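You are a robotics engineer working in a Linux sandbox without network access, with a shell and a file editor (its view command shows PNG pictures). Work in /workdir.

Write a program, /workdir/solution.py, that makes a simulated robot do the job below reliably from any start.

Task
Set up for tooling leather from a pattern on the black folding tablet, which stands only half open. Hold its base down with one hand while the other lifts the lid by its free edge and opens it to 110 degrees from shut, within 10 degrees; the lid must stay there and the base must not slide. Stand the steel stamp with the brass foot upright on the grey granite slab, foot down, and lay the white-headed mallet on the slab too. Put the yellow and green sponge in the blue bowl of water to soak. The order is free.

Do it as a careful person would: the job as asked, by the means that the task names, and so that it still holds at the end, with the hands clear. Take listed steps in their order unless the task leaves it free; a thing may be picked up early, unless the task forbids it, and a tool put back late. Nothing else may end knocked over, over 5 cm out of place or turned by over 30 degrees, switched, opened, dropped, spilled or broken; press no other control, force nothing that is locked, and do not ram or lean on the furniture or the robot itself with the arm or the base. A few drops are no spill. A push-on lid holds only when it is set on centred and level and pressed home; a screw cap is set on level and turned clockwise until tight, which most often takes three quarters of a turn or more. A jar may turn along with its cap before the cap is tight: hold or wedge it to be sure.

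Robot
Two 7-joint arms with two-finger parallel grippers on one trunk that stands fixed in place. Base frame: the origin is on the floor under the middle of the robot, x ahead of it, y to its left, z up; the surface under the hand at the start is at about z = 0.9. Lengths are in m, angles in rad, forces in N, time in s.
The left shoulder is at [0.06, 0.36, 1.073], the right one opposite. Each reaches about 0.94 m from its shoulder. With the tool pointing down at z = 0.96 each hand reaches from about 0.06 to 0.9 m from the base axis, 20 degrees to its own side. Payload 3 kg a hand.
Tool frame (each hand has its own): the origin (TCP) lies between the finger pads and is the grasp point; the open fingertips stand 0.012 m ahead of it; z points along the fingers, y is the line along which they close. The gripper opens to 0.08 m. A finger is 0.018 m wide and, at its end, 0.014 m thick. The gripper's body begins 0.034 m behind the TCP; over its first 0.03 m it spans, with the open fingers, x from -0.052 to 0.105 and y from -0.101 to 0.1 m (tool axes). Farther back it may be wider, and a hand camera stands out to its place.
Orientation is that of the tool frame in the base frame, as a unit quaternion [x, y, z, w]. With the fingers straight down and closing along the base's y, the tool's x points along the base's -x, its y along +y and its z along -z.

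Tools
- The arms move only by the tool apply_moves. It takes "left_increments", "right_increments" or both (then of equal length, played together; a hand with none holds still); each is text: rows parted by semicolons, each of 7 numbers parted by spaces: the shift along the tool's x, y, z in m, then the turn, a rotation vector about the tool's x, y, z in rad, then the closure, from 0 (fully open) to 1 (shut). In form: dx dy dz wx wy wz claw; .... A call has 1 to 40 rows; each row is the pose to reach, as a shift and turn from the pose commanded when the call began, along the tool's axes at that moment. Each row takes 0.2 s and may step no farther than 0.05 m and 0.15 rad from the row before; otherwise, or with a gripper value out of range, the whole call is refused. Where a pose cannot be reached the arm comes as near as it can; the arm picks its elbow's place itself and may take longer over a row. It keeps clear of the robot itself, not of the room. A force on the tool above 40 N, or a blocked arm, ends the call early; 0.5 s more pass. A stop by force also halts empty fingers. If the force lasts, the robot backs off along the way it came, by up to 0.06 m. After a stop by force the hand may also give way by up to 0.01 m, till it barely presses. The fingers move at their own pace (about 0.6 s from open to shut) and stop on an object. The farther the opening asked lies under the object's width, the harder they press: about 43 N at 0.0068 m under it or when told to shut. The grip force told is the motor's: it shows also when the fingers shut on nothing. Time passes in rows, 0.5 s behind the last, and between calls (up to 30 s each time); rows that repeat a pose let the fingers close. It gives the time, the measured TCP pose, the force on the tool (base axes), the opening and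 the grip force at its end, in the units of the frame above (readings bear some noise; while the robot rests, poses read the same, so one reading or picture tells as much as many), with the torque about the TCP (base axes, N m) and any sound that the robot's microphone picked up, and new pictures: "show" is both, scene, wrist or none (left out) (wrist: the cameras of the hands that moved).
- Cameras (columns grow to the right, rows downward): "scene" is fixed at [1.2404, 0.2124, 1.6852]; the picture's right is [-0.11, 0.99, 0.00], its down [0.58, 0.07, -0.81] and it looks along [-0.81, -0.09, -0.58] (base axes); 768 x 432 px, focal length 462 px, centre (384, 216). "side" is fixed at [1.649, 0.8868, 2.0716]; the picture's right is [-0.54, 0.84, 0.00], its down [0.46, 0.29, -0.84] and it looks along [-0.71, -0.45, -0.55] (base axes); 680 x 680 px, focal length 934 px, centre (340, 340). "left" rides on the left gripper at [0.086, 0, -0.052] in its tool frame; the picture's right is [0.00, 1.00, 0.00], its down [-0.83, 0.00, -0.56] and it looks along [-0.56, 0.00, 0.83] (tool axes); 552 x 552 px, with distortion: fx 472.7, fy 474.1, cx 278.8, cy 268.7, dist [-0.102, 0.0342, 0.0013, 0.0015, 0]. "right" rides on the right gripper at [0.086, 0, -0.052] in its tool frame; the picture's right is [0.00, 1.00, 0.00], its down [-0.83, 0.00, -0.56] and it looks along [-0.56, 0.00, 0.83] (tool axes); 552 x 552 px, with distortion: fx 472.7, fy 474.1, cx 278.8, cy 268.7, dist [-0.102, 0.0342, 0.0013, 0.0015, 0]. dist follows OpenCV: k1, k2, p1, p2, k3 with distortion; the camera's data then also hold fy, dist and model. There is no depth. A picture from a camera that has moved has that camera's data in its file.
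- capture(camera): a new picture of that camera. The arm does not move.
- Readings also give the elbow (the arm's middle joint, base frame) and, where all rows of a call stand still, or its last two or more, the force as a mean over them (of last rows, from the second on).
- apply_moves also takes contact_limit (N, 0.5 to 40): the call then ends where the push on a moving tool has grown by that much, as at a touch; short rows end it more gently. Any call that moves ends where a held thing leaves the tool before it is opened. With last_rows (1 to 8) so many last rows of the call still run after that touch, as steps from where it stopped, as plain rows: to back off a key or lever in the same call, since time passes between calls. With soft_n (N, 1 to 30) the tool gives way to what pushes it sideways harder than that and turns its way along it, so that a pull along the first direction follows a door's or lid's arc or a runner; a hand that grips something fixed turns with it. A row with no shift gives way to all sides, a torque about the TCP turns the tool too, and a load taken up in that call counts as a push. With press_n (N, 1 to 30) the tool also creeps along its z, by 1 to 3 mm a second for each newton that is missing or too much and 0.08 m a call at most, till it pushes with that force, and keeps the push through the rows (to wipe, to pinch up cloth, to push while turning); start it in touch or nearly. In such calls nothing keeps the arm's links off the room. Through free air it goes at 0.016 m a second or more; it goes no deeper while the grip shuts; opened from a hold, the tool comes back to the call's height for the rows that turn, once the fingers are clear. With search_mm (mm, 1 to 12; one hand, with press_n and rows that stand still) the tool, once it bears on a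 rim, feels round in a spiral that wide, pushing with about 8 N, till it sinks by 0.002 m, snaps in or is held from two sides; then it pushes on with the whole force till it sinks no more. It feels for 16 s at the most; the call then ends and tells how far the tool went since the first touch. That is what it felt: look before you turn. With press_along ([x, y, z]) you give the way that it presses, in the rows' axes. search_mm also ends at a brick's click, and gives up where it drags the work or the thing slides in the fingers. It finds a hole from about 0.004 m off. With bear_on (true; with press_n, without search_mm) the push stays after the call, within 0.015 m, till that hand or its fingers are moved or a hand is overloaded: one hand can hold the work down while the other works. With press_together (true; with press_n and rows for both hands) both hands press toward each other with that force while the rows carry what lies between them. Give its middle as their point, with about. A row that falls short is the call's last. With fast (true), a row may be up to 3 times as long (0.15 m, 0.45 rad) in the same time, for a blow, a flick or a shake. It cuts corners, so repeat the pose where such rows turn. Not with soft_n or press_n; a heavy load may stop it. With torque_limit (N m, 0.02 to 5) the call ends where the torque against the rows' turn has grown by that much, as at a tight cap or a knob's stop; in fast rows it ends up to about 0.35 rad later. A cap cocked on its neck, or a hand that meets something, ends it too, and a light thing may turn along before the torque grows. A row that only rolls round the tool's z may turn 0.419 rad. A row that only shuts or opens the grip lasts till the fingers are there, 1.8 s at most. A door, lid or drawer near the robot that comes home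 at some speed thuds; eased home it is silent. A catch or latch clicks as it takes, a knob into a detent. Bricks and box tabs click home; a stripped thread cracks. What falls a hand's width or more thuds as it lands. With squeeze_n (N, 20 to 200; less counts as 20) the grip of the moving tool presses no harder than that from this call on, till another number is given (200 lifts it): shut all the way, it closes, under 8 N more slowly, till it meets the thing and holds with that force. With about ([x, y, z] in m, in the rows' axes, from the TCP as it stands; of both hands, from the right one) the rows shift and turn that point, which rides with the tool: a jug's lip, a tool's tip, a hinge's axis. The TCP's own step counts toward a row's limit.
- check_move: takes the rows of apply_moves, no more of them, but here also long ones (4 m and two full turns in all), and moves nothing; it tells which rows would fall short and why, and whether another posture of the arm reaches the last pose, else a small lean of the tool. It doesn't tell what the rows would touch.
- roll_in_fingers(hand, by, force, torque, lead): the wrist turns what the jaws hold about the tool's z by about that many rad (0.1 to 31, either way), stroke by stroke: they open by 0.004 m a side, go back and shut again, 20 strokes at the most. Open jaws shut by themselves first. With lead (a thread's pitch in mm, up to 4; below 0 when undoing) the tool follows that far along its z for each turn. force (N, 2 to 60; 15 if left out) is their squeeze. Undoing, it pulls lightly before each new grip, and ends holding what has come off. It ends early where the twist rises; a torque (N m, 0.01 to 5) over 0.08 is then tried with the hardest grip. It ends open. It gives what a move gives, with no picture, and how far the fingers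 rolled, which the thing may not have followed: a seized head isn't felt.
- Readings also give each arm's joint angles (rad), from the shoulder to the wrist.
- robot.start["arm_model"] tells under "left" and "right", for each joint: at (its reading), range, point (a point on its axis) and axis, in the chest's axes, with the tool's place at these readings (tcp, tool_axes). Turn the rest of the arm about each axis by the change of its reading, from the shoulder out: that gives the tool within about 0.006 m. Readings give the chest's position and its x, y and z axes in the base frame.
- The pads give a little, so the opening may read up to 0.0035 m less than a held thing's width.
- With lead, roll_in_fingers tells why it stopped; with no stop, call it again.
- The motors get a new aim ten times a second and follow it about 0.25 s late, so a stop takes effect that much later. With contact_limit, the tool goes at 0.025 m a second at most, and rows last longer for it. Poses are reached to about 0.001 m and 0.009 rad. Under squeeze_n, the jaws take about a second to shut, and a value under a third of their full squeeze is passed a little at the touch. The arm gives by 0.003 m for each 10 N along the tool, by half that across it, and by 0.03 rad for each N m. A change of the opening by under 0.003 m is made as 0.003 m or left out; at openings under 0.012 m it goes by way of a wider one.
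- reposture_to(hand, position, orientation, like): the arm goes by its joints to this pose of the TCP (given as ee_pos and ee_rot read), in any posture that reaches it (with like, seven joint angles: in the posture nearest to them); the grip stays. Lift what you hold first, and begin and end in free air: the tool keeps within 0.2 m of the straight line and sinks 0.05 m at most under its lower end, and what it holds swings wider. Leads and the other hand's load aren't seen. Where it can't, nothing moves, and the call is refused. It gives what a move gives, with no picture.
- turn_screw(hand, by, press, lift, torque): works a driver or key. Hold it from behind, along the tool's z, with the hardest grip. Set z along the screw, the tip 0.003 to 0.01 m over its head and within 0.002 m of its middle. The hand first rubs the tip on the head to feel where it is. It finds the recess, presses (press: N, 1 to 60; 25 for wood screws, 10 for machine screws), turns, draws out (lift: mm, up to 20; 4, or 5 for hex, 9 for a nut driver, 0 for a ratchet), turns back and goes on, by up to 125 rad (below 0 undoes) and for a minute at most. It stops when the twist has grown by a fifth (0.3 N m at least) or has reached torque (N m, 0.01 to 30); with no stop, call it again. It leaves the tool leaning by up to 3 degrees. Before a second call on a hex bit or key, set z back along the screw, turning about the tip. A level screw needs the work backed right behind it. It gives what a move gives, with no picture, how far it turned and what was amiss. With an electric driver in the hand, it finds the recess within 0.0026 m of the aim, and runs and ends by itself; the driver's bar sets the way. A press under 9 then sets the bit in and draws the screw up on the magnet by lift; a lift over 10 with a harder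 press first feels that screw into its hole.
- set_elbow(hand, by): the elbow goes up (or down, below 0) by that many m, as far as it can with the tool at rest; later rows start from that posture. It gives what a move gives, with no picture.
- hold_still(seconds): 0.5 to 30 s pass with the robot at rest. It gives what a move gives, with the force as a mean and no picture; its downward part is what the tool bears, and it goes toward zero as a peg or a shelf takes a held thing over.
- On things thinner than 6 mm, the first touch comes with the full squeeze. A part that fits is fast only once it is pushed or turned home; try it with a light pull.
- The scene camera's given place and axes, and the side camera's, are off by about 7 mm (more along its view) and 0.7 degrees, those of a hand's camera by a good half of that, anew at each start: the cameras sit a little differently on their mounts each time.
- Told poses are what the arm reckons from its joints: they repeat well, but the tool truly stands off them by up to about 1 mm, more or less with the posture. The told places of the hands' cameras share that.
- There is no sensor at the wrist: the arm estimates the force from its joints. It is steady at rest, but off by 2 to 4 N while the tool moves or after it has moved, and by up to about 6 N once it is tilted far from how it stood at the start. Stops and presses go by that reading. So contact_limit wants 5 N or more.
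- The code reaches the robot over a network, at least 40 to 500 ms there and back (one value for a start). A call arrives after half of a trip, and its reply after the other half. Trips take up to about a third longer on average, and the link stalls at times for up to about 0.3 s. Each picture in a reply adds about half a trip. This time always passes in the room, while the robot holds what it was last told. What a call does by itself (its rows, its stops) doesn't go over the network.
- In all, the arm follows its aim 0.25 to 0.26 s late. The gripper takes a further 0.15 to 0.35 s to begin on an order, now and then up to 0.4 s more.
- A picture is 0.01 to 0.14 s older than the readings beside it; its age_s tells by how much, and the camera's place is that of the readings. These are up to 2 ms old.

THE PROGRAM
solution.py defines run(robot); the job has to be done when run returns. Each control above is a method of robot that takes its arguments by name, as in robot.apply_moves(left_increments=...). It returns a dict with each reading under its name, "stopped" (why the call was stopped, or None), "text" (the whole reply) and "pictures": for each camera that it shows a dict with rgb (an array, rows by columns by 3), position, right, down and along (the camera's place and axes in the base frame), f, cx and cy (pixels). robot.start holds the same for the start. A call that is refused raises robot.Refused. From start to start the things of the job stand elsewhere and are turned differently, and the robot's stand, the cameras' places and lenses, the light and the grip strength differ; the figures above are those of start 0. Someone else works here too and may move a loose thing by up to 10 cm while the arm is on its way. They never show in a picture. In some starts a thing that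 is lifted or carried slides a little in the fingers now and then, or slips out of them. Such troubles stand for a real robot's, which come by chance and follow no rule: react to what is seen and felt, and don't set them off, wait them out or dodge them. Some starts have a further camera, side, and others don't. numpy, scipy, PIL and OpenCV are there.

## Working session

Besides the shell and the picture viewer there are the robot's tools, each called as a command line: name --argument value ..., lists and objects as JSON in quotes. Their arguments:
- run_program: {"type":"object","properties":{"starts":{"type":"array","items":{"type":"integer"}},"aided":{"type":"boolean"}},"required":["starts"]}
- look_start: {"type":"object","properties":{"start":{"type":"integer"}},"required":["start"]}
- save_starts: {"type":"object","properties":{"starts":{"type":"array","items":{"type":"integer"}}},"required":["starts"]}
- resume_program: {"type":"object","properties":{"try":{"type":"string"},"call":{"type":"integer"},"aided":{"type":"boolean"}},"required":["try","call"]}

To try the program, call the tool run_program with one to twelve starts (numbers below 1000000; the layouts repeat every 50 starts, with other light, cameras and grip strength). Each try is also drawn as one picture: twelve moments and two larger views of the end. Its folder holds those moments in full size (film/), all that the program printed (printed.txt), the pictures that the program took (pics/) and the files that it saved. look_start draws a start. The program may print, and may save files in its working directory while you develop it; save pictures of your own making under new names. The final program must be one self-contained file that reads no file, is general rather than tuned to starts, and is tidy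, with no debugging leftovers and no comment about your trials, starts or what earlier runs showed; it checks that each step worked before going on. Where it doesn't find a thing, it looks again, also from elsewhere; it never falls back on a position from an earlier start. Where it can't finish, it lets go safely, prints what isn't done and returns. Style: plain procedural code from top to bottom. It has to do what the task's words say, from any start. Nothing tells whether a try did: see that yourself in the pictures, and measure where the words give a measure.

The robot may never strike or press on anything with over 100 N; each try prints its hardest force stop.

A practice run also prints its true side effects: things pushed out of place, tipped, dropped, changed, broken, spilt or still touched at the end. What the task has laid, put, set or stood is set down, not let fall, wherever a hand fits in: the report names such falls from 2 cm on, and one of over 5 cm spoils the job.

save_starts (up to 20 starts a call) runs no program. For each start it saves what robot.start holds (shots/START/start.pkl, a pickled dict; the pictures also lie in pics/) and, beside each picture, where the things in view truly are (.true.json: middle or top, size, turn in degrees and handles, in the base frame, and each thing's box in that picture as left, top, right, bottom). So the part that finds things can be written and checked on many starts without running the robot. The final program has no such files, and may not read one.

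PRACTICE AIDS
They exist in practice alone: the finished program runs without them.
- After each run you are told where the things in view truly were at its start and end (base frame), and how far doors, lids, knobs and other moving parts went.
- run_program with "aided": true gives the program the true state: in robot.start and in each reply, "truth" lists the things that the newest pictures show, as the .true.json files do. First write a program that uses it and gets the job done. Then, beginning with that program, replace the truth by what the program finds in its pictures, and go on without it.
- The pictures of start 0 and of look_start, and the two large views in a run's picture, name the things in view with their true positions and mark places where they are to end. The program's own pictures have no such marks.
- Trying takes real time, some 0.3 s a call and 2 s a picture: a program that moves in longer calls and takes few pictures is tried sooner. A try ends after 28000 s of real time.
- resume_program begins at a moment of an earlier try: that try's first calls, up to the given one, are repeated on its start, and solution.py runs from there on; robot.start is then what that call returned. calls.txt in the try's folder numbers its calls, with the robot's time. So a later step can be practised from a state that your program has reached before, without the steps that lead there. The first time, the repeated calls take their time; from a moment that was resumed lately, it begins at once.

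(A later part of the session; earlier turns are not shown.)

View /workdir/dev/m.png

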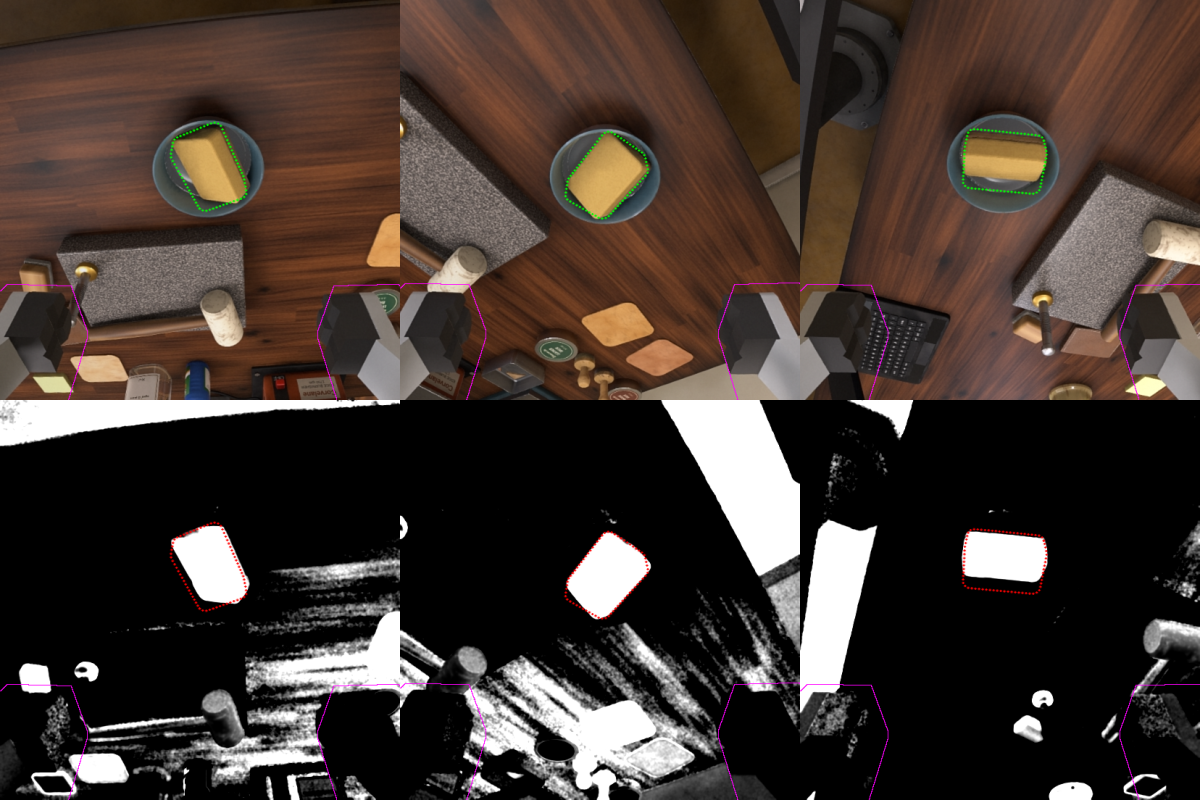

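```bash
cd /workdir/dev; wc -l src/*.py; cat build.sh; cat inject.json; cat src/10_shapes.py
```

```text
  116 src/10_shapes.py
  319 src/20_vision.py
   62 src/30_clutter.py
  207 src/40_arm.py
  289 src/50_moves.py
  416 src/60_carry.py
  121 src/70_tablet.py
   93 src/80_job.py
 1623 total
#!/bin/bash
cd /workdir/dev
if [ "$1" = final ]; then python - <<'P'
import glob
open('/workdir/solution.py','w').write(''.join(open(f).read() for f in sorted(glob.glob('/workdir/dev/src/*.py'))).rstrip()+'\n')
P
else cat src/*.py footer.py > ../solution.py; fi
cd ..; python -c "import solution"
{"23":["stamp",0.5],"25":["mallet",0.75],"26":["sponge",0.5],"29":["stamp",0.85],"30":["mallet",0.6],"31":["stamp",0.95],"32":["sponge",0.95],"34":["stamp",0.7]}
"""Set up for tooling leather: stamp and mallet onto the slab, sponge into the bowl, tablet open.

The hand cameras survey the table and are calibrated on their own pictures.  Simple solids are
fitted to the outlines of the things; whatever else stands there becomes a map of clutter.
Every arm motion is tried on a model of the arm against these before it is made.
"""
import cv2
import numpy as np
from scipy import ndimage
from scipy.optimize import least_squares
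from scipy.spatial.transform import Rotation

HANDS = ("left", "right")
TABLE_Z = 0.9
X, Y, Z = np.eye(3)


# ---------------------------------------------------------------- geometry

def frame(position=(0, 0, 0), turn=(0, 0, 0)):
    """A 4 x 4 pose from a position and a rotation vector."""
    pose = np.eye(4)
    pose[:3, :3] = Rotation.from_rotvec(turn).as_matrix()
    pose[:3, 3] = position
    return pose


def place(pose, points):
    """Points given in the frame of a pose (or of several poses), in the outer frame."""
    return points @ np.swapaxes(pose[..., :3, :3], -1, -2) + pose[..., None, :3, 3]


def heading(pose):
    return np.arctan2(pose[1, 0], pose[0, 0])


def ramp(value, zero, one):
    return np.clip((value - zero) / (one - zero), 0, 1)


# ---------------------------------------------------------------- the things

def part(centre, half, corner, colour, turn=(0, 0, 0), taper=1.0):
    """A prism with rounded corners along its z; taper scales its lower end."""
    angles = np.radians(np.linspace(0, 90, 6) + np.arange(4)[:, None] * 90).ravel()
    signs = np.repeat([[1, 1], [-1, 1], [-1, -1], [1, -1]], 6, axis=0)
    rim = signs * (np.array(half[:2]) - corner) + corner * np.c_[np.cos(angles), np.sin(angles)]
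    points = np.r_[np.c_[rim, np.full(24, half[2])], np.c_[rim * taper, np.full(24, -half[2])]]
    return {"pose": frame(centre, turn), "half": np.array(half), "corner": corner,
            "colour": colour, "points": points}


def rod(centre, radius, length, colour, turn=(0, 0, 0), taper=1.0):
    return part(centre, (radius, radius, length / 2), radius, colour, turn, taper)


HINGE = np.array([-0.099, 0.0, 0.021])      # in the tablet's frame, whose x points to its front
LID_LENGTH = 0.229
SLAB_HALF = np.array([0.14, 0.105])
SLAB_TOP = TABLE_Z + 0.04
SPONGE_HALF = np.array([0.0465, 0.0315, 0.016])
SPONGE_AFLOAT = TABLE_Z + 0.042             # the height of the sponge's middle in the bowl

PARTS = {
    "tablet": [part((0, 0, 0.006), (0.109, 0.139, 0.006), 0.012, "black"),
               part((LID_LENGTH / 2, 0, 0), (LID_LENGTH / 2, 0.134, 0.005), 0.018, "black")],
    "slab": [part((0, 0, 0.039), (*SLAB_HALF, 0.001), 0.002, "grey"),
             part((0, 0, 0.019), (*SLAB_HALF, 0.019), 0.002, None)],
    "bowl": [rod((0, 0, 0.0285), 0.0655, 0.057, "blue", taper=0.66)],
    "sponge": [part((0, 0, 0), SPONGE_HALF, 0.009, "sponge")],
    "mallet": [rod((0, 0, 0), 0.025, 0.09, "cream", X * np.pi / 2),
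               rod((0.085, 0, 0), 0.013, 0.12, "handle", Y * np.pi / 2, taper=0.7),
               rod((0.1925, 0, 0), 0.013, 0.095, "handle", Y * np.pi / 2)],
    "stamp": [rod((0, 0, 0.005), 0.0163, 0.01, "brass"),
              rod((0, 0, 0.052), 0.0075, 0.084, None),
              rod((0, 0, 0.0965), 0.009, 0.005, "white")],
}

# The ways in which each thing can rest on a level top, the usual one first.
RESTS = {
    "tablet": [frame()],
    "slab": [frame()],
    "bowl": [frame()],
    "sponge": [frame(Z * SPONGE_HALF[2]), frame(Z * SPONGE_HALF[1], X * np.pi / 2)],
    "mallet": [frame(Z * 0.025, Y * 0.053)],
    "stamp": [frame(), frame(Z * 0.017, Y * (np.pi / 2 + 0.095))],
}
GOAL = {"mallet": "slab", "stamp": "slab", "sponge": "bowl"}


def lid_frame(angle):
    """The lid in the tablet's frame: x runs from the hinge to the free edge."""
    return frame(HINGE, -Y * angle)


def solids(thing):
    """Each part of a thing with its pose in the base frame."""
    pieces = [dict(piece, colour="wet sponge") if thing.get("wet") else piece for piece in PARTS[thing["name"]]]
    poses = [thing["pose"]] * len(pieces)
    if thing["name"] == "tablet":
        poses[1] = thing["pose"] @ lid_frame(thing["lid"])
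    return [(pose @ piece["pose"], piece) for pose, piece in zip(poses, pieces)]


def distance_to(thing, points):
    """Signed distance from points to the surface of a thing."""
    nearest = np.inf
    for pose, piece in solids(thing):
        out = np.abs((points - pose[:3, 3]) @ pose[:3, :3]) - piece["half"]
        u, v, w = out[..., 0] + piece["corner"], out[..., 1] + piece["corner"], out[..., 2]
        side = np.hypot(np.maximum(u, 0), np.maximum(v, 0)) + np.minimum(np.maximum(u, v), 0) - piece["corner"]
        nearest = np.minimum(nearest, np.hypot(np.maximum(side, 0), np.maximum(w, 0))
                             + np.minimum(np.maximum(side, w), 0))
    return nearest
```

```bash
cd /workdir/dev; cat src/20_vision.py
```

```text
# ---------------------------------------------------------------- pictures

MAP_CORNER = np.array([0.1, -0.9])
MAP_SIZE = np.array([1.0, 1.75])


def map_points(cell, z):
    """A level grid of points over the work area."""
    xs, ys = (MAP_CORNER[k] + np.arange(int(MAP_SIZE[k] / cell)) * cell for k in (0, 1))
    return np.stack(np.broadcast_arrays(xs[:, None], ys[None, :], z), axis=-1)


def project(view, points):
    """Pixels (column, row) of points; those behind the camera fall far outside the picture."""
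    local = (points - view["pose"][:3, 3]) @ view["pose"][:3, :3]
    depth = np.maximum(local[..., 2], 1e-3)
    x, y = local[..., 0] / depth, local[..., 1] / depth
    k1, k2, p1, p2, k3 = view["dist"]
    r2 = np.minimum(x * x + y * y, 1.5)
    gain = 1 + r2 * (k1 + r2 * (k2 + r2 * k3))
    return np.stack([x * gain + 2 * p1 * x * y + p2 * (r2 + 2 * x * x),
                     y * gain + p1 * (r2 + 2 * y * y) + 2 * p2 * x * y], axis=-1) * view["focal"] + view["centre"]


def sample(image, pixels):
    """Values of an image at a two-dimensional array of pixels; zero outside the picture."""
    return cv2.remap(image, np.clip(pixels, -9, 9999).astype(np.float32), None, cv2.INTER_LINEAR)


def fill_hull(mask, pixels, value):
    cv2.fillConvexPoly(mask, cv2.convexHull(np.clip(pixels, -5000, 5000).round().astype(np.int32)), value)


def told_view(reading, hand):
    """A hand camera's picture with its place as the robot tells it."""
    picture = reading["pictures"][hand]
    axes = np.stack([picture["right"], picture["down"], picture["along"]], axis=1)
    smooth = np.log(cv2.GaussianBlur(picture["rgb"].astype(np.float32), (0, 0), 1.0) + 6)
    red, blue = smooth[..., 0] - smooth[..., 1], smooth[..., 2] - smooth[..., 1]
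    return {"hand": hand, "pose": frame(picture["position"], Rotation.from_matrix(axes).as_rotvec()),
            "focal": np.array([picture["f"], picture.get("fy", picture["f"])]),
            "centre": np.array([picture["cx"], picture["cy"]]),
            "dist": picture.get("dist", np.zeros(5)), "rgb": picture["rgb"],
            "tones": np.stack([red, -blue - 0.7 * red, smooth[..., 1]], axis=-1),
            "tool": tool_pose(reading, hand), "opening": reading[hand + "_gripper_width"]}


def tool_pose(reading, hand):
    return frame(reading[hand + "_ee_pos"], Rotation.from_quat(reading[hand + "_ee_rot"]).as_rotvec())


def past_fingers(view, margin):
    """1 where the camera sees past its own fingers."""
    mask = np.ones(view["rgb"].shape[:2], np.float32)
    for side in (-1, 1):
        corners = np.array([[x, side * (view["opening"] / 2 + y), z] for x in (-0.011, 0.011)
                            for y, z in ((-0.001, 0.013), (0.016, 0.013), (-0.001, -0.035), (0.032, -0.035))])
        fill_hull(mask, project(view, place(view["tool"], corners)), 0)
    return cv2.erode(mask, np.ones((margin, margin)))


def wood_tones(view):
    """Redness, yellowness and brightness of the pixels that look like the table's wood."""
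    tones = view["tones"][::4, ::4].reshape(-1, 3)
    return tones[(tones[:, 0] > 0.18) & (np.abs(tones[:, 1]) < 0.15)]


def finish_view(view, camera):
    """The view with its camera's calibration applied and its tones taken against the table's wood."""
    wood = wood_tones(view)
    light = np.median(wood[:, 2]) if len(wood) > 2000 else camera["wood"][2]
    return dict(view, pose=view["pose"] @ camera["offset"], valid=past_fingers(view, 11),
                tones=view["tones"] - np.float32([*camera["wood"][:2], light]))


def colourless(red, yellow):
    return ramp(red, -0.12, -0.22) * ramp(red, -0.52, -0.42) * ramp(yellow, 0.25, 0.15)


# How well tones (redness, yellowness, lightness) match each colour, from 0 to 1.
COLOURS = {
    "wood": lambda r, y, l: ramp(r, -0.22, -0.16) * ramp(y - 0.3 * np.maximum(r, 0), 0.15, 0.09) * ramp(l, 0.7, 0.5),
    "black": lambda r, y, l: np.maximum(colourless(r, y) * ramp(l, 0.5, 0.1),
                                        ramp(r, -0.3, -0.4) * ramp(y, 0.15, 0.05) * ramp(l, -0.5, -0.7)),
    "grey": lambda r, y, l: colourless(r, y) * ramp(l, -0.7, -0.1),
    "white": lambda r, y, l: ramp(l, 0.6, 0.95) * ramp(r, -0.1, -0.18) * ramp(y, 0.35, 0.25),
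    "cream": lambda r, y, l: ramp(r, -0.12, -0.19) * ramp(y + 0.15 * l, 0.12, 0.19) * ramp(y, 0.35, 0.27),
    "wet sponge": lambda r, y, l: ramp(r, -0.36, -0.26) * ramp(y, 0.08, 0.16),
    "tan": lambda r, y, l: ramp(r, -0.33, -0.25) * ramp(y, 0.08, 0.14) * ramp(y, 0.5, 0.4),
    "blue": lambda r, y, l: ramp(r, -0.33, -0.47) * ramp(y, 0.45, 0.3),
    "sponge": lambda r, y, l: ramp(y + 0.16 * ramp(r, -0.4, -0.5), 0.3, 0.48) * ramp(r, -0.04, -0.14),
    "brass": lambda r, y, l: ramp(y, 0.12, 0.3) * ramp(r, -0.5, -0.4),
    "handle": lambda r, y, l: ramp(y + 0.15 * l, 0.06, 0.2) * ramp(r, -0.22, -0.14),
}


def match(colour, tones):
    return COLOURS[colour](*np.moveaxis(tones, -1, 0))


# ---------------------------------------------------------------- calibration

def table_features(view):
    """Features of the picture laid flat on the table: places, rays in the camera, descriptors."""
    cell = 0.0012
    pixels = np.concatenate([project(view, strip) for strip in np.array_split(map_points(cell, TABLE_Z), 10)])
    light = np.ascontiguousarray(view["tones"][..., 2])
    detail = np.clip(128 + 250 * (light - cv2.GaussianBlur(light, (0, 0), 12)), 0, 255).astype(np.uint8)
    flat = sample(detail, pixels)
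    mask = cv2.erode((sample(past_fingers(view, 81), pixels) > 0.99).astype(np.uint8), np.ones((15, 15)))
    sift = cv2.SIFT_create(1500, contrastThreshold=0.02)
    upright = {k.pt: cv2.KeyPoint(*k.pt, k.size, 0, k.response, k.octave) for k in sift.detect(flat, mask)}
    keys, descriptors = sift.compute(flat, list(upright.values()))
    if len(keys) < 2:
        return None
    places = np.array([[*(MAP_CORNER + (np.array(k.pt[::-1]) - 0.25) * cell), TABLE_Z] for k in keys])
    return places, (places - view["pose"][:3, 3]) @ view["pose"][:3, :3], descriptors


def calibrate(views):
    """Each camera's offset on its mount (such that rays to one feature meet) and its colour of wood."""
    features = [table_features(view) for view in views]
    pairs, rays = [], []
    for i, one in enumerate(features):
        for j, other in enumerate(features[:i]):
            if one is None or other is None:
                continue
            good = [a for a, b in cv2.BFMatcher().knnMatch(one[2], other[2], 2) if a.distance < 0.7 * b.distance
                    and np.linalg.norm(one[0][a.queryIdx] - other[0][a.trainIdx]) < 0.06]
            for pair in good[::len(good) // 80 + 1]:
                pairs.append((i, j))
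                rays.append((one[1][pair.queryIdx], other[1][pair.trainIdx]))
    if len(pairs) < 150:
        return None
    pairs, rays = np.array(pairs), np.array(rays)
    told = np.array([view["pose"] for view in views])
    which = [HANDS.index(view["hand"]) for view in views]

    def misses(values):
        poses = (told @ np.array([frame(*v) for v in values.reshape(2, 2, 3)])[which])[pairs]
        ways = np.einsum("nkij,nkj->nki", poses[..., :3, :3], rays)
        across = np.cross(ways[:, 0], ways[:, 1])
        gaps = np.sum((poses[:, 1, :3, 3] - poses[:, 0, :3, 3]) * across, axis=1) / np.linalg.norm(across, axis=1)
        return np.r_[gaps, 0.07 * values]

    values = np.zeros(12)
    for scale in (0.003, 0.0007):
        values = least_squares(misses, values, loss="cauchy", f_scale=scale, x_scale=0.01).x
    if np.median(np.abs(misses(values))) > 0.0012:
        return None
    return {hand: {"offset": frame(*offset),
                   "wood": np.median(np.concatenate([wood_tones(v) for v in views if v["hand"] == hand]), axis=0)}
            for hand, offset in zip(HANDS, values.reshape(2, 2, 3))}


# ---------------------------------------------------------------- finding things

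def outline(view, thing):
    """Spots on the outline of a thing in a view: per part, its number and colour, places, pixels and normals."""
    pieces = solids(thing)
    corners = {k: project(view, place(pose, piece["points"])) for k, (pose, piece) in enumerate(pieces)}
    orders = {k: cv2.convexHull(pixels.astype(np.float32), returnPoints=False).ravel()
              for k, pixels in corners.items() if np.abs(pixels).max() < 5000}
    hulls = {k: corners[k][order].astype(np.float32) for k, order in orders.items()}
    found = []
    for k, (pose, piece) in enumerate(pieces):
        if piece["colour"] is None or len(orders.get(k, ())) < 3:
            continue
        ring = np.r_[orders[k], orders[k][0]]
        edges = np.diff(corners[k][ring], axis=0)
        run = np.r_[0, np.cumsum(np.linalg.norm(edges, axis=1))]
        count = int(np.clip(run[-1] / 5, 24, 100))
        along = (np.arange(count) + 0.5) * run[-1] / count
        spots = np.stack([np.interp(along, run, piece["points"][ring, axis]) for axis in range(3)], axis=1)
        normals = edges[np.searchsorted(run, along) - 1] @ [[0, -1], [1, 0]]
        normals /= np.linalg.norm(normals, axis=1)[:, None]
        pixels = project(view, place(pose, spots))
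        free = np.array([all(cv2.pointPolygonTest(hull, (float(u), float(v)), False) < 0
                             for other, hull in hulls.items() if other != k) for u, v in pixels + 2 * normals])
        if free.any():
            found.append((k, piece["colour"], spots[free], pixels[free], normals[free]))
    return found


def edge_profiles(view, colour, pixels, normals, reach):
    """How sharply the colour ends at each step of -reach..reach along the normals, and where that is seen."""
    line = pixels[:, None] + np.arange(-reach - 4, reach + 5)[:, None] * normals[:, None]
    profile = match(colour, sample(view["tones"], line))
    kernel = np.array([1, 2, 2, 2, 0, -2, -2, -2, -1]) / 7
    ends = ndimage.correlate1d(profile, kernel, axis=1)[:, 4:-4]
    seen = ndimage.minimum_filter1d(sample(view["valid"], line), 9, axis=1)[:, 4:-4] > 0.99
    return ends * seen, seen


def moved(thing, freedom, values):
    """The thing after a small motion.  A freedom is a frame and the amounts it may move and the lid turn."""
    axes, _ = freedom
    result = dict(thing, pose=axes @ frame(values[:3], values[3:6]) @ np.linalg.inv(axes) @ thing["pose"])
    if "lid" in thing:
        result["lid"] = thing["lid"] + values[6]
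    return result


def on_a_top(thing):
    """The freedom of a thing that rests on something level."""
    return frame(thing["pose"][:3, 3]), np.array([0.05, 0.05, 0, 0, 0, 0.5, 0.5])


def adrift(thing):
    """The freedom of a thing that may lie any way."""
    return frame(thing["pose"][:3, 3]), np.array([0.05, 0.05, 0.05, 0.4, 0.4, 0.4, 0])


def refine(views, thing, freedom, reaches=(0.012, 0.008, 0.005, 0.003, 0.003)):
    """Fit the outline of a thing to the colour edges in the views, and score the fit."""
    start, values = thing, np.zeros(7)
    free = np.flatnonzero(freedom[1])
    for reach_m in reaches:
        nudged = [solids(moved(start, freedom, values + 1e-4 * np.eye(7)[k])) for k in free]
        slopes, offsets, weights = [], [], []
        for view in views:
            scale = view["focal"][0] / np.linalg.norm(thing["pose"][:3, 3] - view["pose"][:3, 3])
            reach = int(reach_m * scale) + 2
            for k, colour, spots, pixels, normals in outline(view, thing):
                ends, _ = edge_profiles(view, colour, pixels, normals, reach)
                steps = np.arange(-reach, reach + 1)
                best = np.argmax(ends * (1 - 0.4 * (steps / reach) ** 2), axis=1)
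                strength = ends[np.arange(len(best)), best]
                peak = np.maximum(ends - 0.6 * strength[:, None], 0) * (np.abs(steps - steps[best, None]) < 4)
                offset = peak @ steps / (peak.sum(axis=1) + 1e-9) / scale
                offsets.append(offset)
                weights.append(ramp(strength, 0.2, 0.6) / (1 + (2.5 * offset / reach_m) ** 2))
                slopes.append(np.stack([np.sum((project(view, place(pieces[k][0], spots)) - pixels) * normals, axis=1)
                                        for pieces in nudged], axis=1) / scale / 1e-4)
        if not slopes:
            break
        slope, offset, weight = np.concatenate(slopes), np.concatenate(offsets), np.concatenate(weights)
        prior = (0.003 / freedom[1][free]) ** 2
        values[free] += np.linalg.solve(slope.T @ (slope * weight[:, None]) + np.diag(prior),
                                        slope.T @ (weight * offset) - prior * values[free])
        thing = moved(start, freedom, values)
    return dict(thing, score=fit_score(views, thing))


def fit_score(views, thing):
    """From 0 to 1: the share of the outline, colour by colour, that lies on edges of that colour."""
    tally = {piece["colour"]: np.zeros(2) for _, piece in solids(thing) if piece["colour"]}
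    for view in views:
        for _, colour, _, pixels, normals in outline(view, thing):
            ends, seen = edge_profiles(view, colour, pixels, normals, 2)
            tally[colour] += [ramp(ends.max(axis=1), 0.1, 0.6).mean(), seen[:, 2].mean()]
    return np.mean([hit / max(seen, 0.5) for hit, seen in tally.values()])


def colour_map(views, colour, grid):
    """The share of the views in which each point of a grid shows a colour."""
    total, count = 0, 0.3
    for view in views:
        pixels = project(view, grid)
        valid = sample(view["valid"], pixels)
        total = total + valid * match(colour, sample(view["tones"], pixels))
        count = count + valid
    return total / count


def guesses(views, model, near, count):
    """The poses, level with a model at the origin, at which the views show its colours best within its footprint."""
    cell, name = 0.004, model["name"]
    pieces = [(pose, piece) for pose, piece in solids(model) if piece["colour"]][:1 if name == "tablet" else None]
    prints = [place(pose, piece["points"]) for pose, piece in pieces]
    maps = [colour_map(views, piece["colour"], map_points(cell, 0.7 * points[:, 2].max() + 0.3 * points[:, 2].min()))
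            for points, (_, piece) in zip(prints, pieces)]
    half = int(max(np.linalg.norm(points[:, :2], axis=1).max() for points in prints) / cell) + 5
    is_round = name in ("bowl", "stamp") and model["pose"][2, 2] > 0.9
    turns = [0.0] if is_round else np.radians(np.arange(0, 180 if name in ("slab", "sponge") else 360, 6))
    scores = np.zeros((len(turns), *maps[0].shape), np.float32)
    for score, turn in zip(scores, turns):
        for points, colours in zip(prints, maps):
            inside = np.zeros((2 * half + 1, 2 * half + 1), np.float32)
            fill_hull(inside, place(frame(turn=Z * turn), points)[:, 1::-1] / cell + half, 1)
            around = cv2.dilate(inside, np.ones((7, 7))) - inside
            score += cv2.filter2D(colours, -1, inside / inside.sum() - around / around.sum(),
                                  borderType=cv2.BORDER_CONSTANT)
    grid = map_points(cell, 0)
    scores[:, grid[..., 0] > 0.92] = -9
    if near is not None:
        scores[:, np.linalg.norm(grid[..., :2] - near[0][:2], axis=-1) > near[1]] = -9
    poses = []
    for _ in range(count):
        t, i, j = np.unravel_index(np.argmax(scores), scores.shape)
        poses.append(frame(grid[i, j], Z * turns[t]) @ model["pose"])
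        scores[np.cos(np.array(turns) - turns[t]) > 0.7, max(i - 6, 0):i + 7, max(j - 6, 0):j + 7] = -9
    return poses


def in_sight(view, point, margin):
    pixel = project(view, point)
    return np.all(pixel > -margin) and np.all(pixel < np.array(view["valid"].shape[::-1]) + margin)


def unhidden(views, thing, things):
    """The views in which a thing is not behind the tablet's lid."""
    if thing["name"] == "tablet" or "tablet" not in things:
        return views
    sights = [np.linspace(thing["pose"][:3, 3] + 0.015 * Z, view["pose"][:3, 3], 80)[4:] for view in views]
    return [view for view, sight in zip(views, sights) if distance_to(things["tablet"], sight).min() > 0.004]


def search(views, models, things, near=None):
    """The best fit of any of the models anywhere in the views, or within near = (point, radius)."""
    fits = []
    for model in models:
        for pose in guesses(views, model, near, 4):
            thing = dict(model, pose=pose)
            seeing = [view for view in unhidden(views, thing, things) if in_sight(view, pose[:3, 3], 60)]
            fits.append(refine(seeing, thing, on_a_top(thing)))
    return max(fits, key=lambda fit: fit["score"])
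```

```bash
cd /workdir/dev; cat src/30_clutter.py src/40_arm.py
```

```text
# ---------------------------------------------------------------- clutter

CLUTTER_CELL = 0.006
CLUTTER_LEVELS = 46


def past_things(view, things):
    """1 where the camera sees past its fingers and past all the known things."""
    mask = np.ones_like(view["valid"])
    for thing in things.values():
        for pose, piece in solids(thing):
            pixels = project(view, place(pose, piece["points"]))
            if np.abs(pixels).max() < 5000:
                fill_hull(mask, pixels, 0)
    return view["valid"] * cv2.erode(mask, np.ones((13, 13)))


def map_clutter(views, things):
    """Distances to whatever else stands on the table, and the cells that show bare wood.

    Space is carved away wherever a camera sees through it to the table's wood or a broad white sheet.
    """
    views = [dict(view, valid=past_things(view, things)) for view in views]
    grid = map_points(CLUTTER_CELL, TABLE_Z)
    taken = np.min([distance_to(thing, grid + 0.005 * Z) for thing in things.values()], axis=0) < 0.012
    patches, _ = ndimage.label(ndimage.binary_opening((colour_map(views, "wood", grid) > 0.2) | taken, np.ones((3, 3))))
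    table = patches == np.argmax(np.bincount(patches[patches > 0]))
    within_edges = np.zeros(table.shape, np.uint8)
    fill_hull(within_edges, cv2.boxPoints(cv2.minAreaRect(np.argwhere(table & ~taken)[:, ::-1].astype(np.int32))), 1)
    sheet = ndimage.binary_opening(colour_map(views, "white", grid) > 0.6, np.ones((4, 4)))
    ground = (table | ndimage.binary_dilation(sheet, np.ones((5, 5)))).astype(np.float32)

    carved = np.zeros((*table.shape, CLUTTER_LEVELS), bool)
    covered = np.zeros_like(carved)
    for view in views:
        open_ground = cv2.blur(np.maximum(match("wood", view["tones"]), match("white", view["tones"])), (7, 7))
        open_ground = cv2.morphologyEx(open_ground, cv2.MORPH_OPEN, np.ones((15, 15)))
        eye = view["pose"][:3, 3]
        for level in range(CLUTTER_LEVELS):
            points = grid + Z * level * CLUTTER_CELL
            pixels = project(view, points)
            behind = eye + (points - eye) * (eye[2] - TABLE_Z) / (eye[2] - points[..., 2:])
            on_ground = sample(ground, (behind[..., 1::-1] - MAP_CORNER[::-1]) / CLUTTER_CELL) > 0.5
            seen = sample(view["valid"], pixels) > 0.99
            carved[..., level] |= seen & on_ground & (sample(open_ground, pixels) > 0.5)
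            covered[..., level] |= seen
    solid = covered & ~carved
    footprint = solid[..., 0] & ~taken & ndimage.binary_erosion(within_edges, np.ones((9, 9)))
    height = ndimage.grey_opening(solid.sum(axis=-1) * footprint, (3, 3))
    filled = np.arange(CLUTTER_LEVELS) < height[..., None]
    filled[0, 0, 0] = True
    distance = (ndimage.distance_transform_edt(~filled) - ndimage.distance_transform_edt(filled)) * CLUTTER_CELL
    return {"distance": distance.astype(np.float32), "height": height * CLUTTER_CELL,
            "bare": table & (height == 0) & ((colour_map(views, "wood", grid) > 0.4) | taken)}


def read_map(grid, points):
    """Values of a map of the clutter at points; beyond its borders, those at the border."""
    index = (points - [*MAP_CORNER, TABLE_Z])[..., :grid.ndim] / CLUTTER_CELL
    return ndimage.map_coordinates(grid, np.moveaxis(index, -1, 0), order=1, mode="nearest", output=float)


# ---------------------------------------------------------------- the arm's model
# An aim is a tool pose as six numbers: its place, the tilt of the fingers from straight down
# (a level rotation vector) and its yaw, unwound to suit the wrist.  Paths run straight between aims.

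DOWN = np.diag([-1.0, 1.0, -1.0])
SIDE = {"left": 1, "right": -1}
OTHER = {"left": "right", "right": "left"}

# Balls (x, y, z, radius) that make up the gripper's body in the tool frame.
BODY_BALLS = np.array([[x, y, z, 0.02] for x in (-0.012, 0.012) for y in np.linspace(-0.084, 0.084, 7)
                       for z in (-0.054, -0.085)]
                      + [[-0.034, y, z, 0.02] for y in (-0.008, 0.008) for z in (-0.054, -0.08)]
                      + [[0.05, 0, -0.07, 0.018], [0.088, 0, -0.057, 0.024]])
WRIST_BALLS = np.array([[0, 0, z, 0.052] for z in (-0.135, -0.18, -0.225)]
                       + [[-0.045, y, -0.128, 0.032] for y in (-0.045, 0.045)])
HAND_BULK = np.array([[0, y, -0.066, 0.048] for y in (-0.06, 0, 0.06)]
                     + [[0.08, 0, -0.06, 0.035], [0, 0, -0.015, 0.035]])


def finger_balls(opening):
    return np.array([[0, side * (opening / 2 + y), z, radius] for side in (-1, 1) for y, z, radius in
                     ((0.007, 0.003, 0.009), (0.009, -0.01, 0.01), (0.013, -0.024, 0.013))])


def read_arm(start, hand):
    """The joints' axes and the tool's pose in the base frame, at the start."""
    model = start["arm_model"][hand]
    chest = frame(start["chest position"], Rotation.from_matrix(np.transpose(start["chest axes"])).as_rotvec())
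    axes = np.array(model["axis"]) @ chest[:3, :3].T
    return {"at": np.array(model["at"]), "range": np.array(model["range"]),
            "points": place(chest, np.array(model["point"])), "axes": axes / np.linalg.norm(axes, axis=1)[:, None],
            "tool": chest @ frame(model["tcp"], Rotation.from_matrix(np.transpose(model["tool_axes"])).as_rotvec())}


def arm_chain(arm, joints):
    """Points on the joints' axes, the axes and the tool pose for each row of joint angles."""
    link = np.tile(np.eye(4), (len(joints), 1, 1))
    points, axes = [], []
    for point, axis, angle in zip(arm["points"], arm["axes"], (joints - arm["at"]).T):
        points.append(link[:, :3, :3] @ point + link[:, :3, 3])
        axes.append(link[:, :3, :3] @ axis)
        link[:, :3, :3] = link[:, :3, :3] @ Rotation.from_rotvec(np.outer(angle, axis)).as_matrix()
        link[:, :3, 3] = points[-1] - link[:, :3, :3] @ point
    return np.stack(points, axis=1), np.stack(axes, axis=1), link @ arm["tool"]


def arm_balls(arm, joints):
    """Centres and radii of the balls that make up the arm down to the wrist, and the tool poses."""
    points, axes, tools = arm_chain(arm, joints)
    shoulder, upper, elbow, wrist = (points[:, k] for k in (0, 2, 3, 4))
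    forearm = axes[:, 4] * np.sum(axes[:, 4] * (elbow - wrist), axis=1)[:, None]
    balls = [((shoulder + upper) / 2, 0.07), (upper, 0.065)]
    balls += [(wrist + share * forearm, 0.06) for share in (0.25, 0.45, 0.65, 0.85)]
    for side in (-1, 1):
        balls += [(elbow + 0.05 * side * axes[:, 3], 0.065), (wrist + 0.045 * side * axes[:, 5], 0.058),
                  (wrist + 0.25 * forearm + 0.07 * side * axes[:, 5], 0.04)]
    centres = np.concatenate([np.stack([c for c, _ in balls], axis=1), place(tools, WRIST_BALLS[:, :3])], axis=1)
    return centres, np.r_[[r for _, r in balls], WRIST_BALLS[:, 3]], tools


def arm_bulk(arm, joints):
    """Balls that roughly hold the whole arm with its hand."""
    centres, radii, tools = arm_balls(arm, joints)
    return np.concatenate([centres, place(tools, HAND_BULK[:, :3])], axis=1), np.r_[radii, HAND_BULK[:, 3]]


def gap_between(one, other):
    """The gap between each row of one set of balls and all the balls of another."""
    centres = other[0].reshape(-1, 3)
    radii = np.resize(other[1], len(centres))
    return np.min([(np.linalg.norm(one[0] - c, axis=-1) - one[1]).min(axis=-1) - r for c, r in zip(centres, radii)], axis=0)


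def aim_poses(aims):
    flat = np.reshape(aims, (-1, 6))
    turns = Rotation.from_rotvec(flat[:, 3:] * [1, 1, 0]) * Rotation.from_rotvec(flat[:, 3:] * Z)
    poses = np.tile(np.eye(4), (len(flat), 1, 1))
    poses[:, :3, :3], poses[:, :3, 3] = turns.as_matrix() @ DOWN, flat[:, :3]
    return poses.reshape(*np.shape(aims)[:-1], 4, 4)


def pose_aims(arm, hand, poses, roll=None):
    """Aims for tool poses, with the yaw that brings the last joint nearest to roll (or to mid-range)."""
    flat = np.reshape(poses, (-1, 4, 4))
    across = np.cross(-Z, flat[:, :3, 2])
    sine = np.linalg.norm(across, axis=1)[:, None]
    tilt = across / (sine + 1e-12) * np.arctan2(sine, -flat[:, 2:3, 2])
    level = Rotation.from_rotvec(-tilt).as_matrix() @ flat[:, :3, :3] @ DOWN
    out = flat[:, :3, 3] - 0.2 * flat[:, :3, 2] - arm["points"][0]
    middle = np.arctan2(out[:, 1], out[:, 0]) + SIDE[hand] * (arm["range"][6].mean() if roll is None else roll)
    yaw = middle + (np.arctan2(level[:, 1, 0], level[:, 0, 0]) - middle + np.pi) % (2 * np.pi) - np.pi
    return np.c_[flat[:, :3, 3], tilt[:, :2], yaw].reshape(*np.shape(poses)[:-2], 6)


def aims_for(cell, hand, poses):
    return pose_aims(cell["arms"][hand], hand, poses)


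def joints_now(cell, hand):
    return np.array(cell["reading"][hand + "_joint angles"])


def aim_now(cell, hand):
    return pose_aims(cell["arms"][hand], hand, tool_pose(cell["reading"], hand), joints_now(cell, hand)[6])


def raised(aims, by):
    return aims + np.multiply.outer(by, [0, 0, 1, 0, 0, 0])


def backed(aims, by):
    """Aims drawn back along the fingers."""
    result = np.array(aims, float)
    result[..., :3] -= by * aim_poses(aims)[..., :3, 2]
    return result


def in_steps(paths, stride, turn):
    """Paths (rows of aims) cut into steps."""
    steps = [paths[:, :1]]
    for k in range(paths.shape[1] - 1):
        change = paths[:, k + 1] - paths[:, k]
        count = int(max(np.linalg.norm(change[:, :3], axis=1).max() / stride,
                        np.linalg.norm(change[:, 3:], axis=1).max() / turn)) + 1
        steps.append(paths[:, k, None] + change[:, None] * (np.arange(1, count + 1) / count)[:, None])
    return np.concatenate(steps, axis=1)


def track(arm, joints, poses):
    """The joint angles with which the arm follows rows of poses by the least motion, and its misses."""
    trail, misses = [], []
    for goal in np.swapaxes(poses, 0, 1):
        for _ in range(3):
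            points, axes, tools = arm_chain(arm, joints)
            miss = np.c_[goal[:, :3, 3] - tools[:, :3, 3],
                         0.5 * np.cross(tools[:, :3, :3], goal[:, :3, :3], axis=1).sum(axis=2)]
            effects = np.concatenate([np.cross(axes, tools[:, None, :3, 3] - points), axes], axis=2)
            normal = np.swapaxes(effects, 1, 2) @ effects + 2e-4 * np.eye(6)
            joints = joints + np.clip((effects @ np.linalg.solve(normal, miss[..., None]))[..., 0], -0.3, 0.3)
            joints[:, 3] = np.maximum(joints[:, 3], 0.6)
        trail.append(joints)
        misses.append(np.linalg.norm(miss, axis=1))
    return np.stack(trail, axis=1), np.stack(misses, axis=1)


def gap_to_things(cell, points, leave_out=()):
    """The distance from points to the table's top and the things on it."""
    gap = points[..., 2] - TABLE_Z
    for name, thing in cell["things"].items():
        if name not in leave_out:
            gap = np.minimum(gap, distance_to(thing, points))
    return gap


def gap_to_clutter(cell, points):
    above = np.maximum(points[..., 2] - TABLE_Z - CLUTTER_CELL * CLUTTER_LEVELS, 0)
    return read_map(cell["clutter"]["distance"], points) + above


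def crowding(gaps, room):
    """A cost for coming nearer than room, by the worst and the mean along each path."""
    short = np.maximum(1 - gaps / room, 0) ** 2
    return short.max(axis=1) + 2 * short.mean(axis=1)


def keeps(gaps, least, under_way):
    """Whether gaps stay above the least allowed; a path under way need only get no worse than it begins."""
    return gaps.min(axis=1) > (np.minimum(least, gaps[:, 0] - 0.004) if under_way else least)


def rehearse(cell, hand, paths, opening, held=None, touched=(), room=0.03, under_way=False):
    """Try paths on the arm's model.  Gives their costs (infinite where they fail) and the joint angles.

    Paths under way begin where the hand is and mind the other arm; for others, the way to the first
    aim only sets the posture.  The held thing is no obstacle; the touched things are none to the fingers.
    """
    arm = cell["arms"][hand]
    lead = in_steps(np.stack([np.tile(aim_now(cell, hand), (len(paths), 1)), paths[:, 0]], axis=1), 0.08, 0.3)
    joints = track(arm, np.tile(joints_now(cell, hand), (len(paths), 1)), aim_poses(lead))[0][:, -1]
    trail, misses = track(arm, joints, aim_poses(in_steps(paths, 0.025, 0.15)))
    slack = np.minimum(trail - arm["range"][:, 0], arm["range"][:, 1] - trail).min(axis=2)
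    slack = np.minimum(slack, trail[..., 3] - 0.75)
    good = (misses.max(axis=1) < 0.003) & keeps(slack, 0.04, under_way)
    costs = np.where(good, 0.4 * crowding(slack, 0.45), np.inf)
    if not good.any():
        return costs, trail
    joints, shape = trail[good].reshape(-1, 7), (good.sum(), -1)
    links, link_radii, tools = arm_balls(arm, joints)
    body = np.concatenate([links, place(tools, BODY_BALLS[:, :3])], axis=1)
    body_radii = np.r_[link_radii + 0.005, BODY_BALLS[:, 3]]
    fingers = finger_balls(opening)
    tips = place(tools, fingers[:, :3])
    body_gap = (gap_to_things(cell, body, (held,)) - body_radii).min(axis=1).reshape(shape)
    tip_gap = (gap_to_things(cell, tips, (held, *touched)) - fingers[:, 3]).min(axis=1).reshape(shape)
    clutter_gap = np.minimum((gap_to_clutter(cell, body) - body_radii).min(axis=1),
                             (gap_to_clutter(cell, tips) - fingers[:, 3]).min(axis=1)).reshape(shape)
    costs[good] += crowding(body_gap, room) + crowding(tip_gap, room / 5) + crowding(clutter_gap, room)
    clear = keeps(body_gap, 0.003, under_way) & keeps(tip_gap, 0, under_way)
    if under_way:
        other = arm_bulk(cell["arms"][OTHER[hand]], joints_now(cell, OTHER[hand])[None])
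        arm_gap = gap_between(arm_bulk(arm, joints), other).reshape(shape)
        costs[good] += 2 * crowding(arm_gap, 0.09)
        clear &= keeps(arm_gap, 0.025, under_way)
    costs[np.flatnonzero(good)[~clear]] = np.inf
    return costs, trail
```

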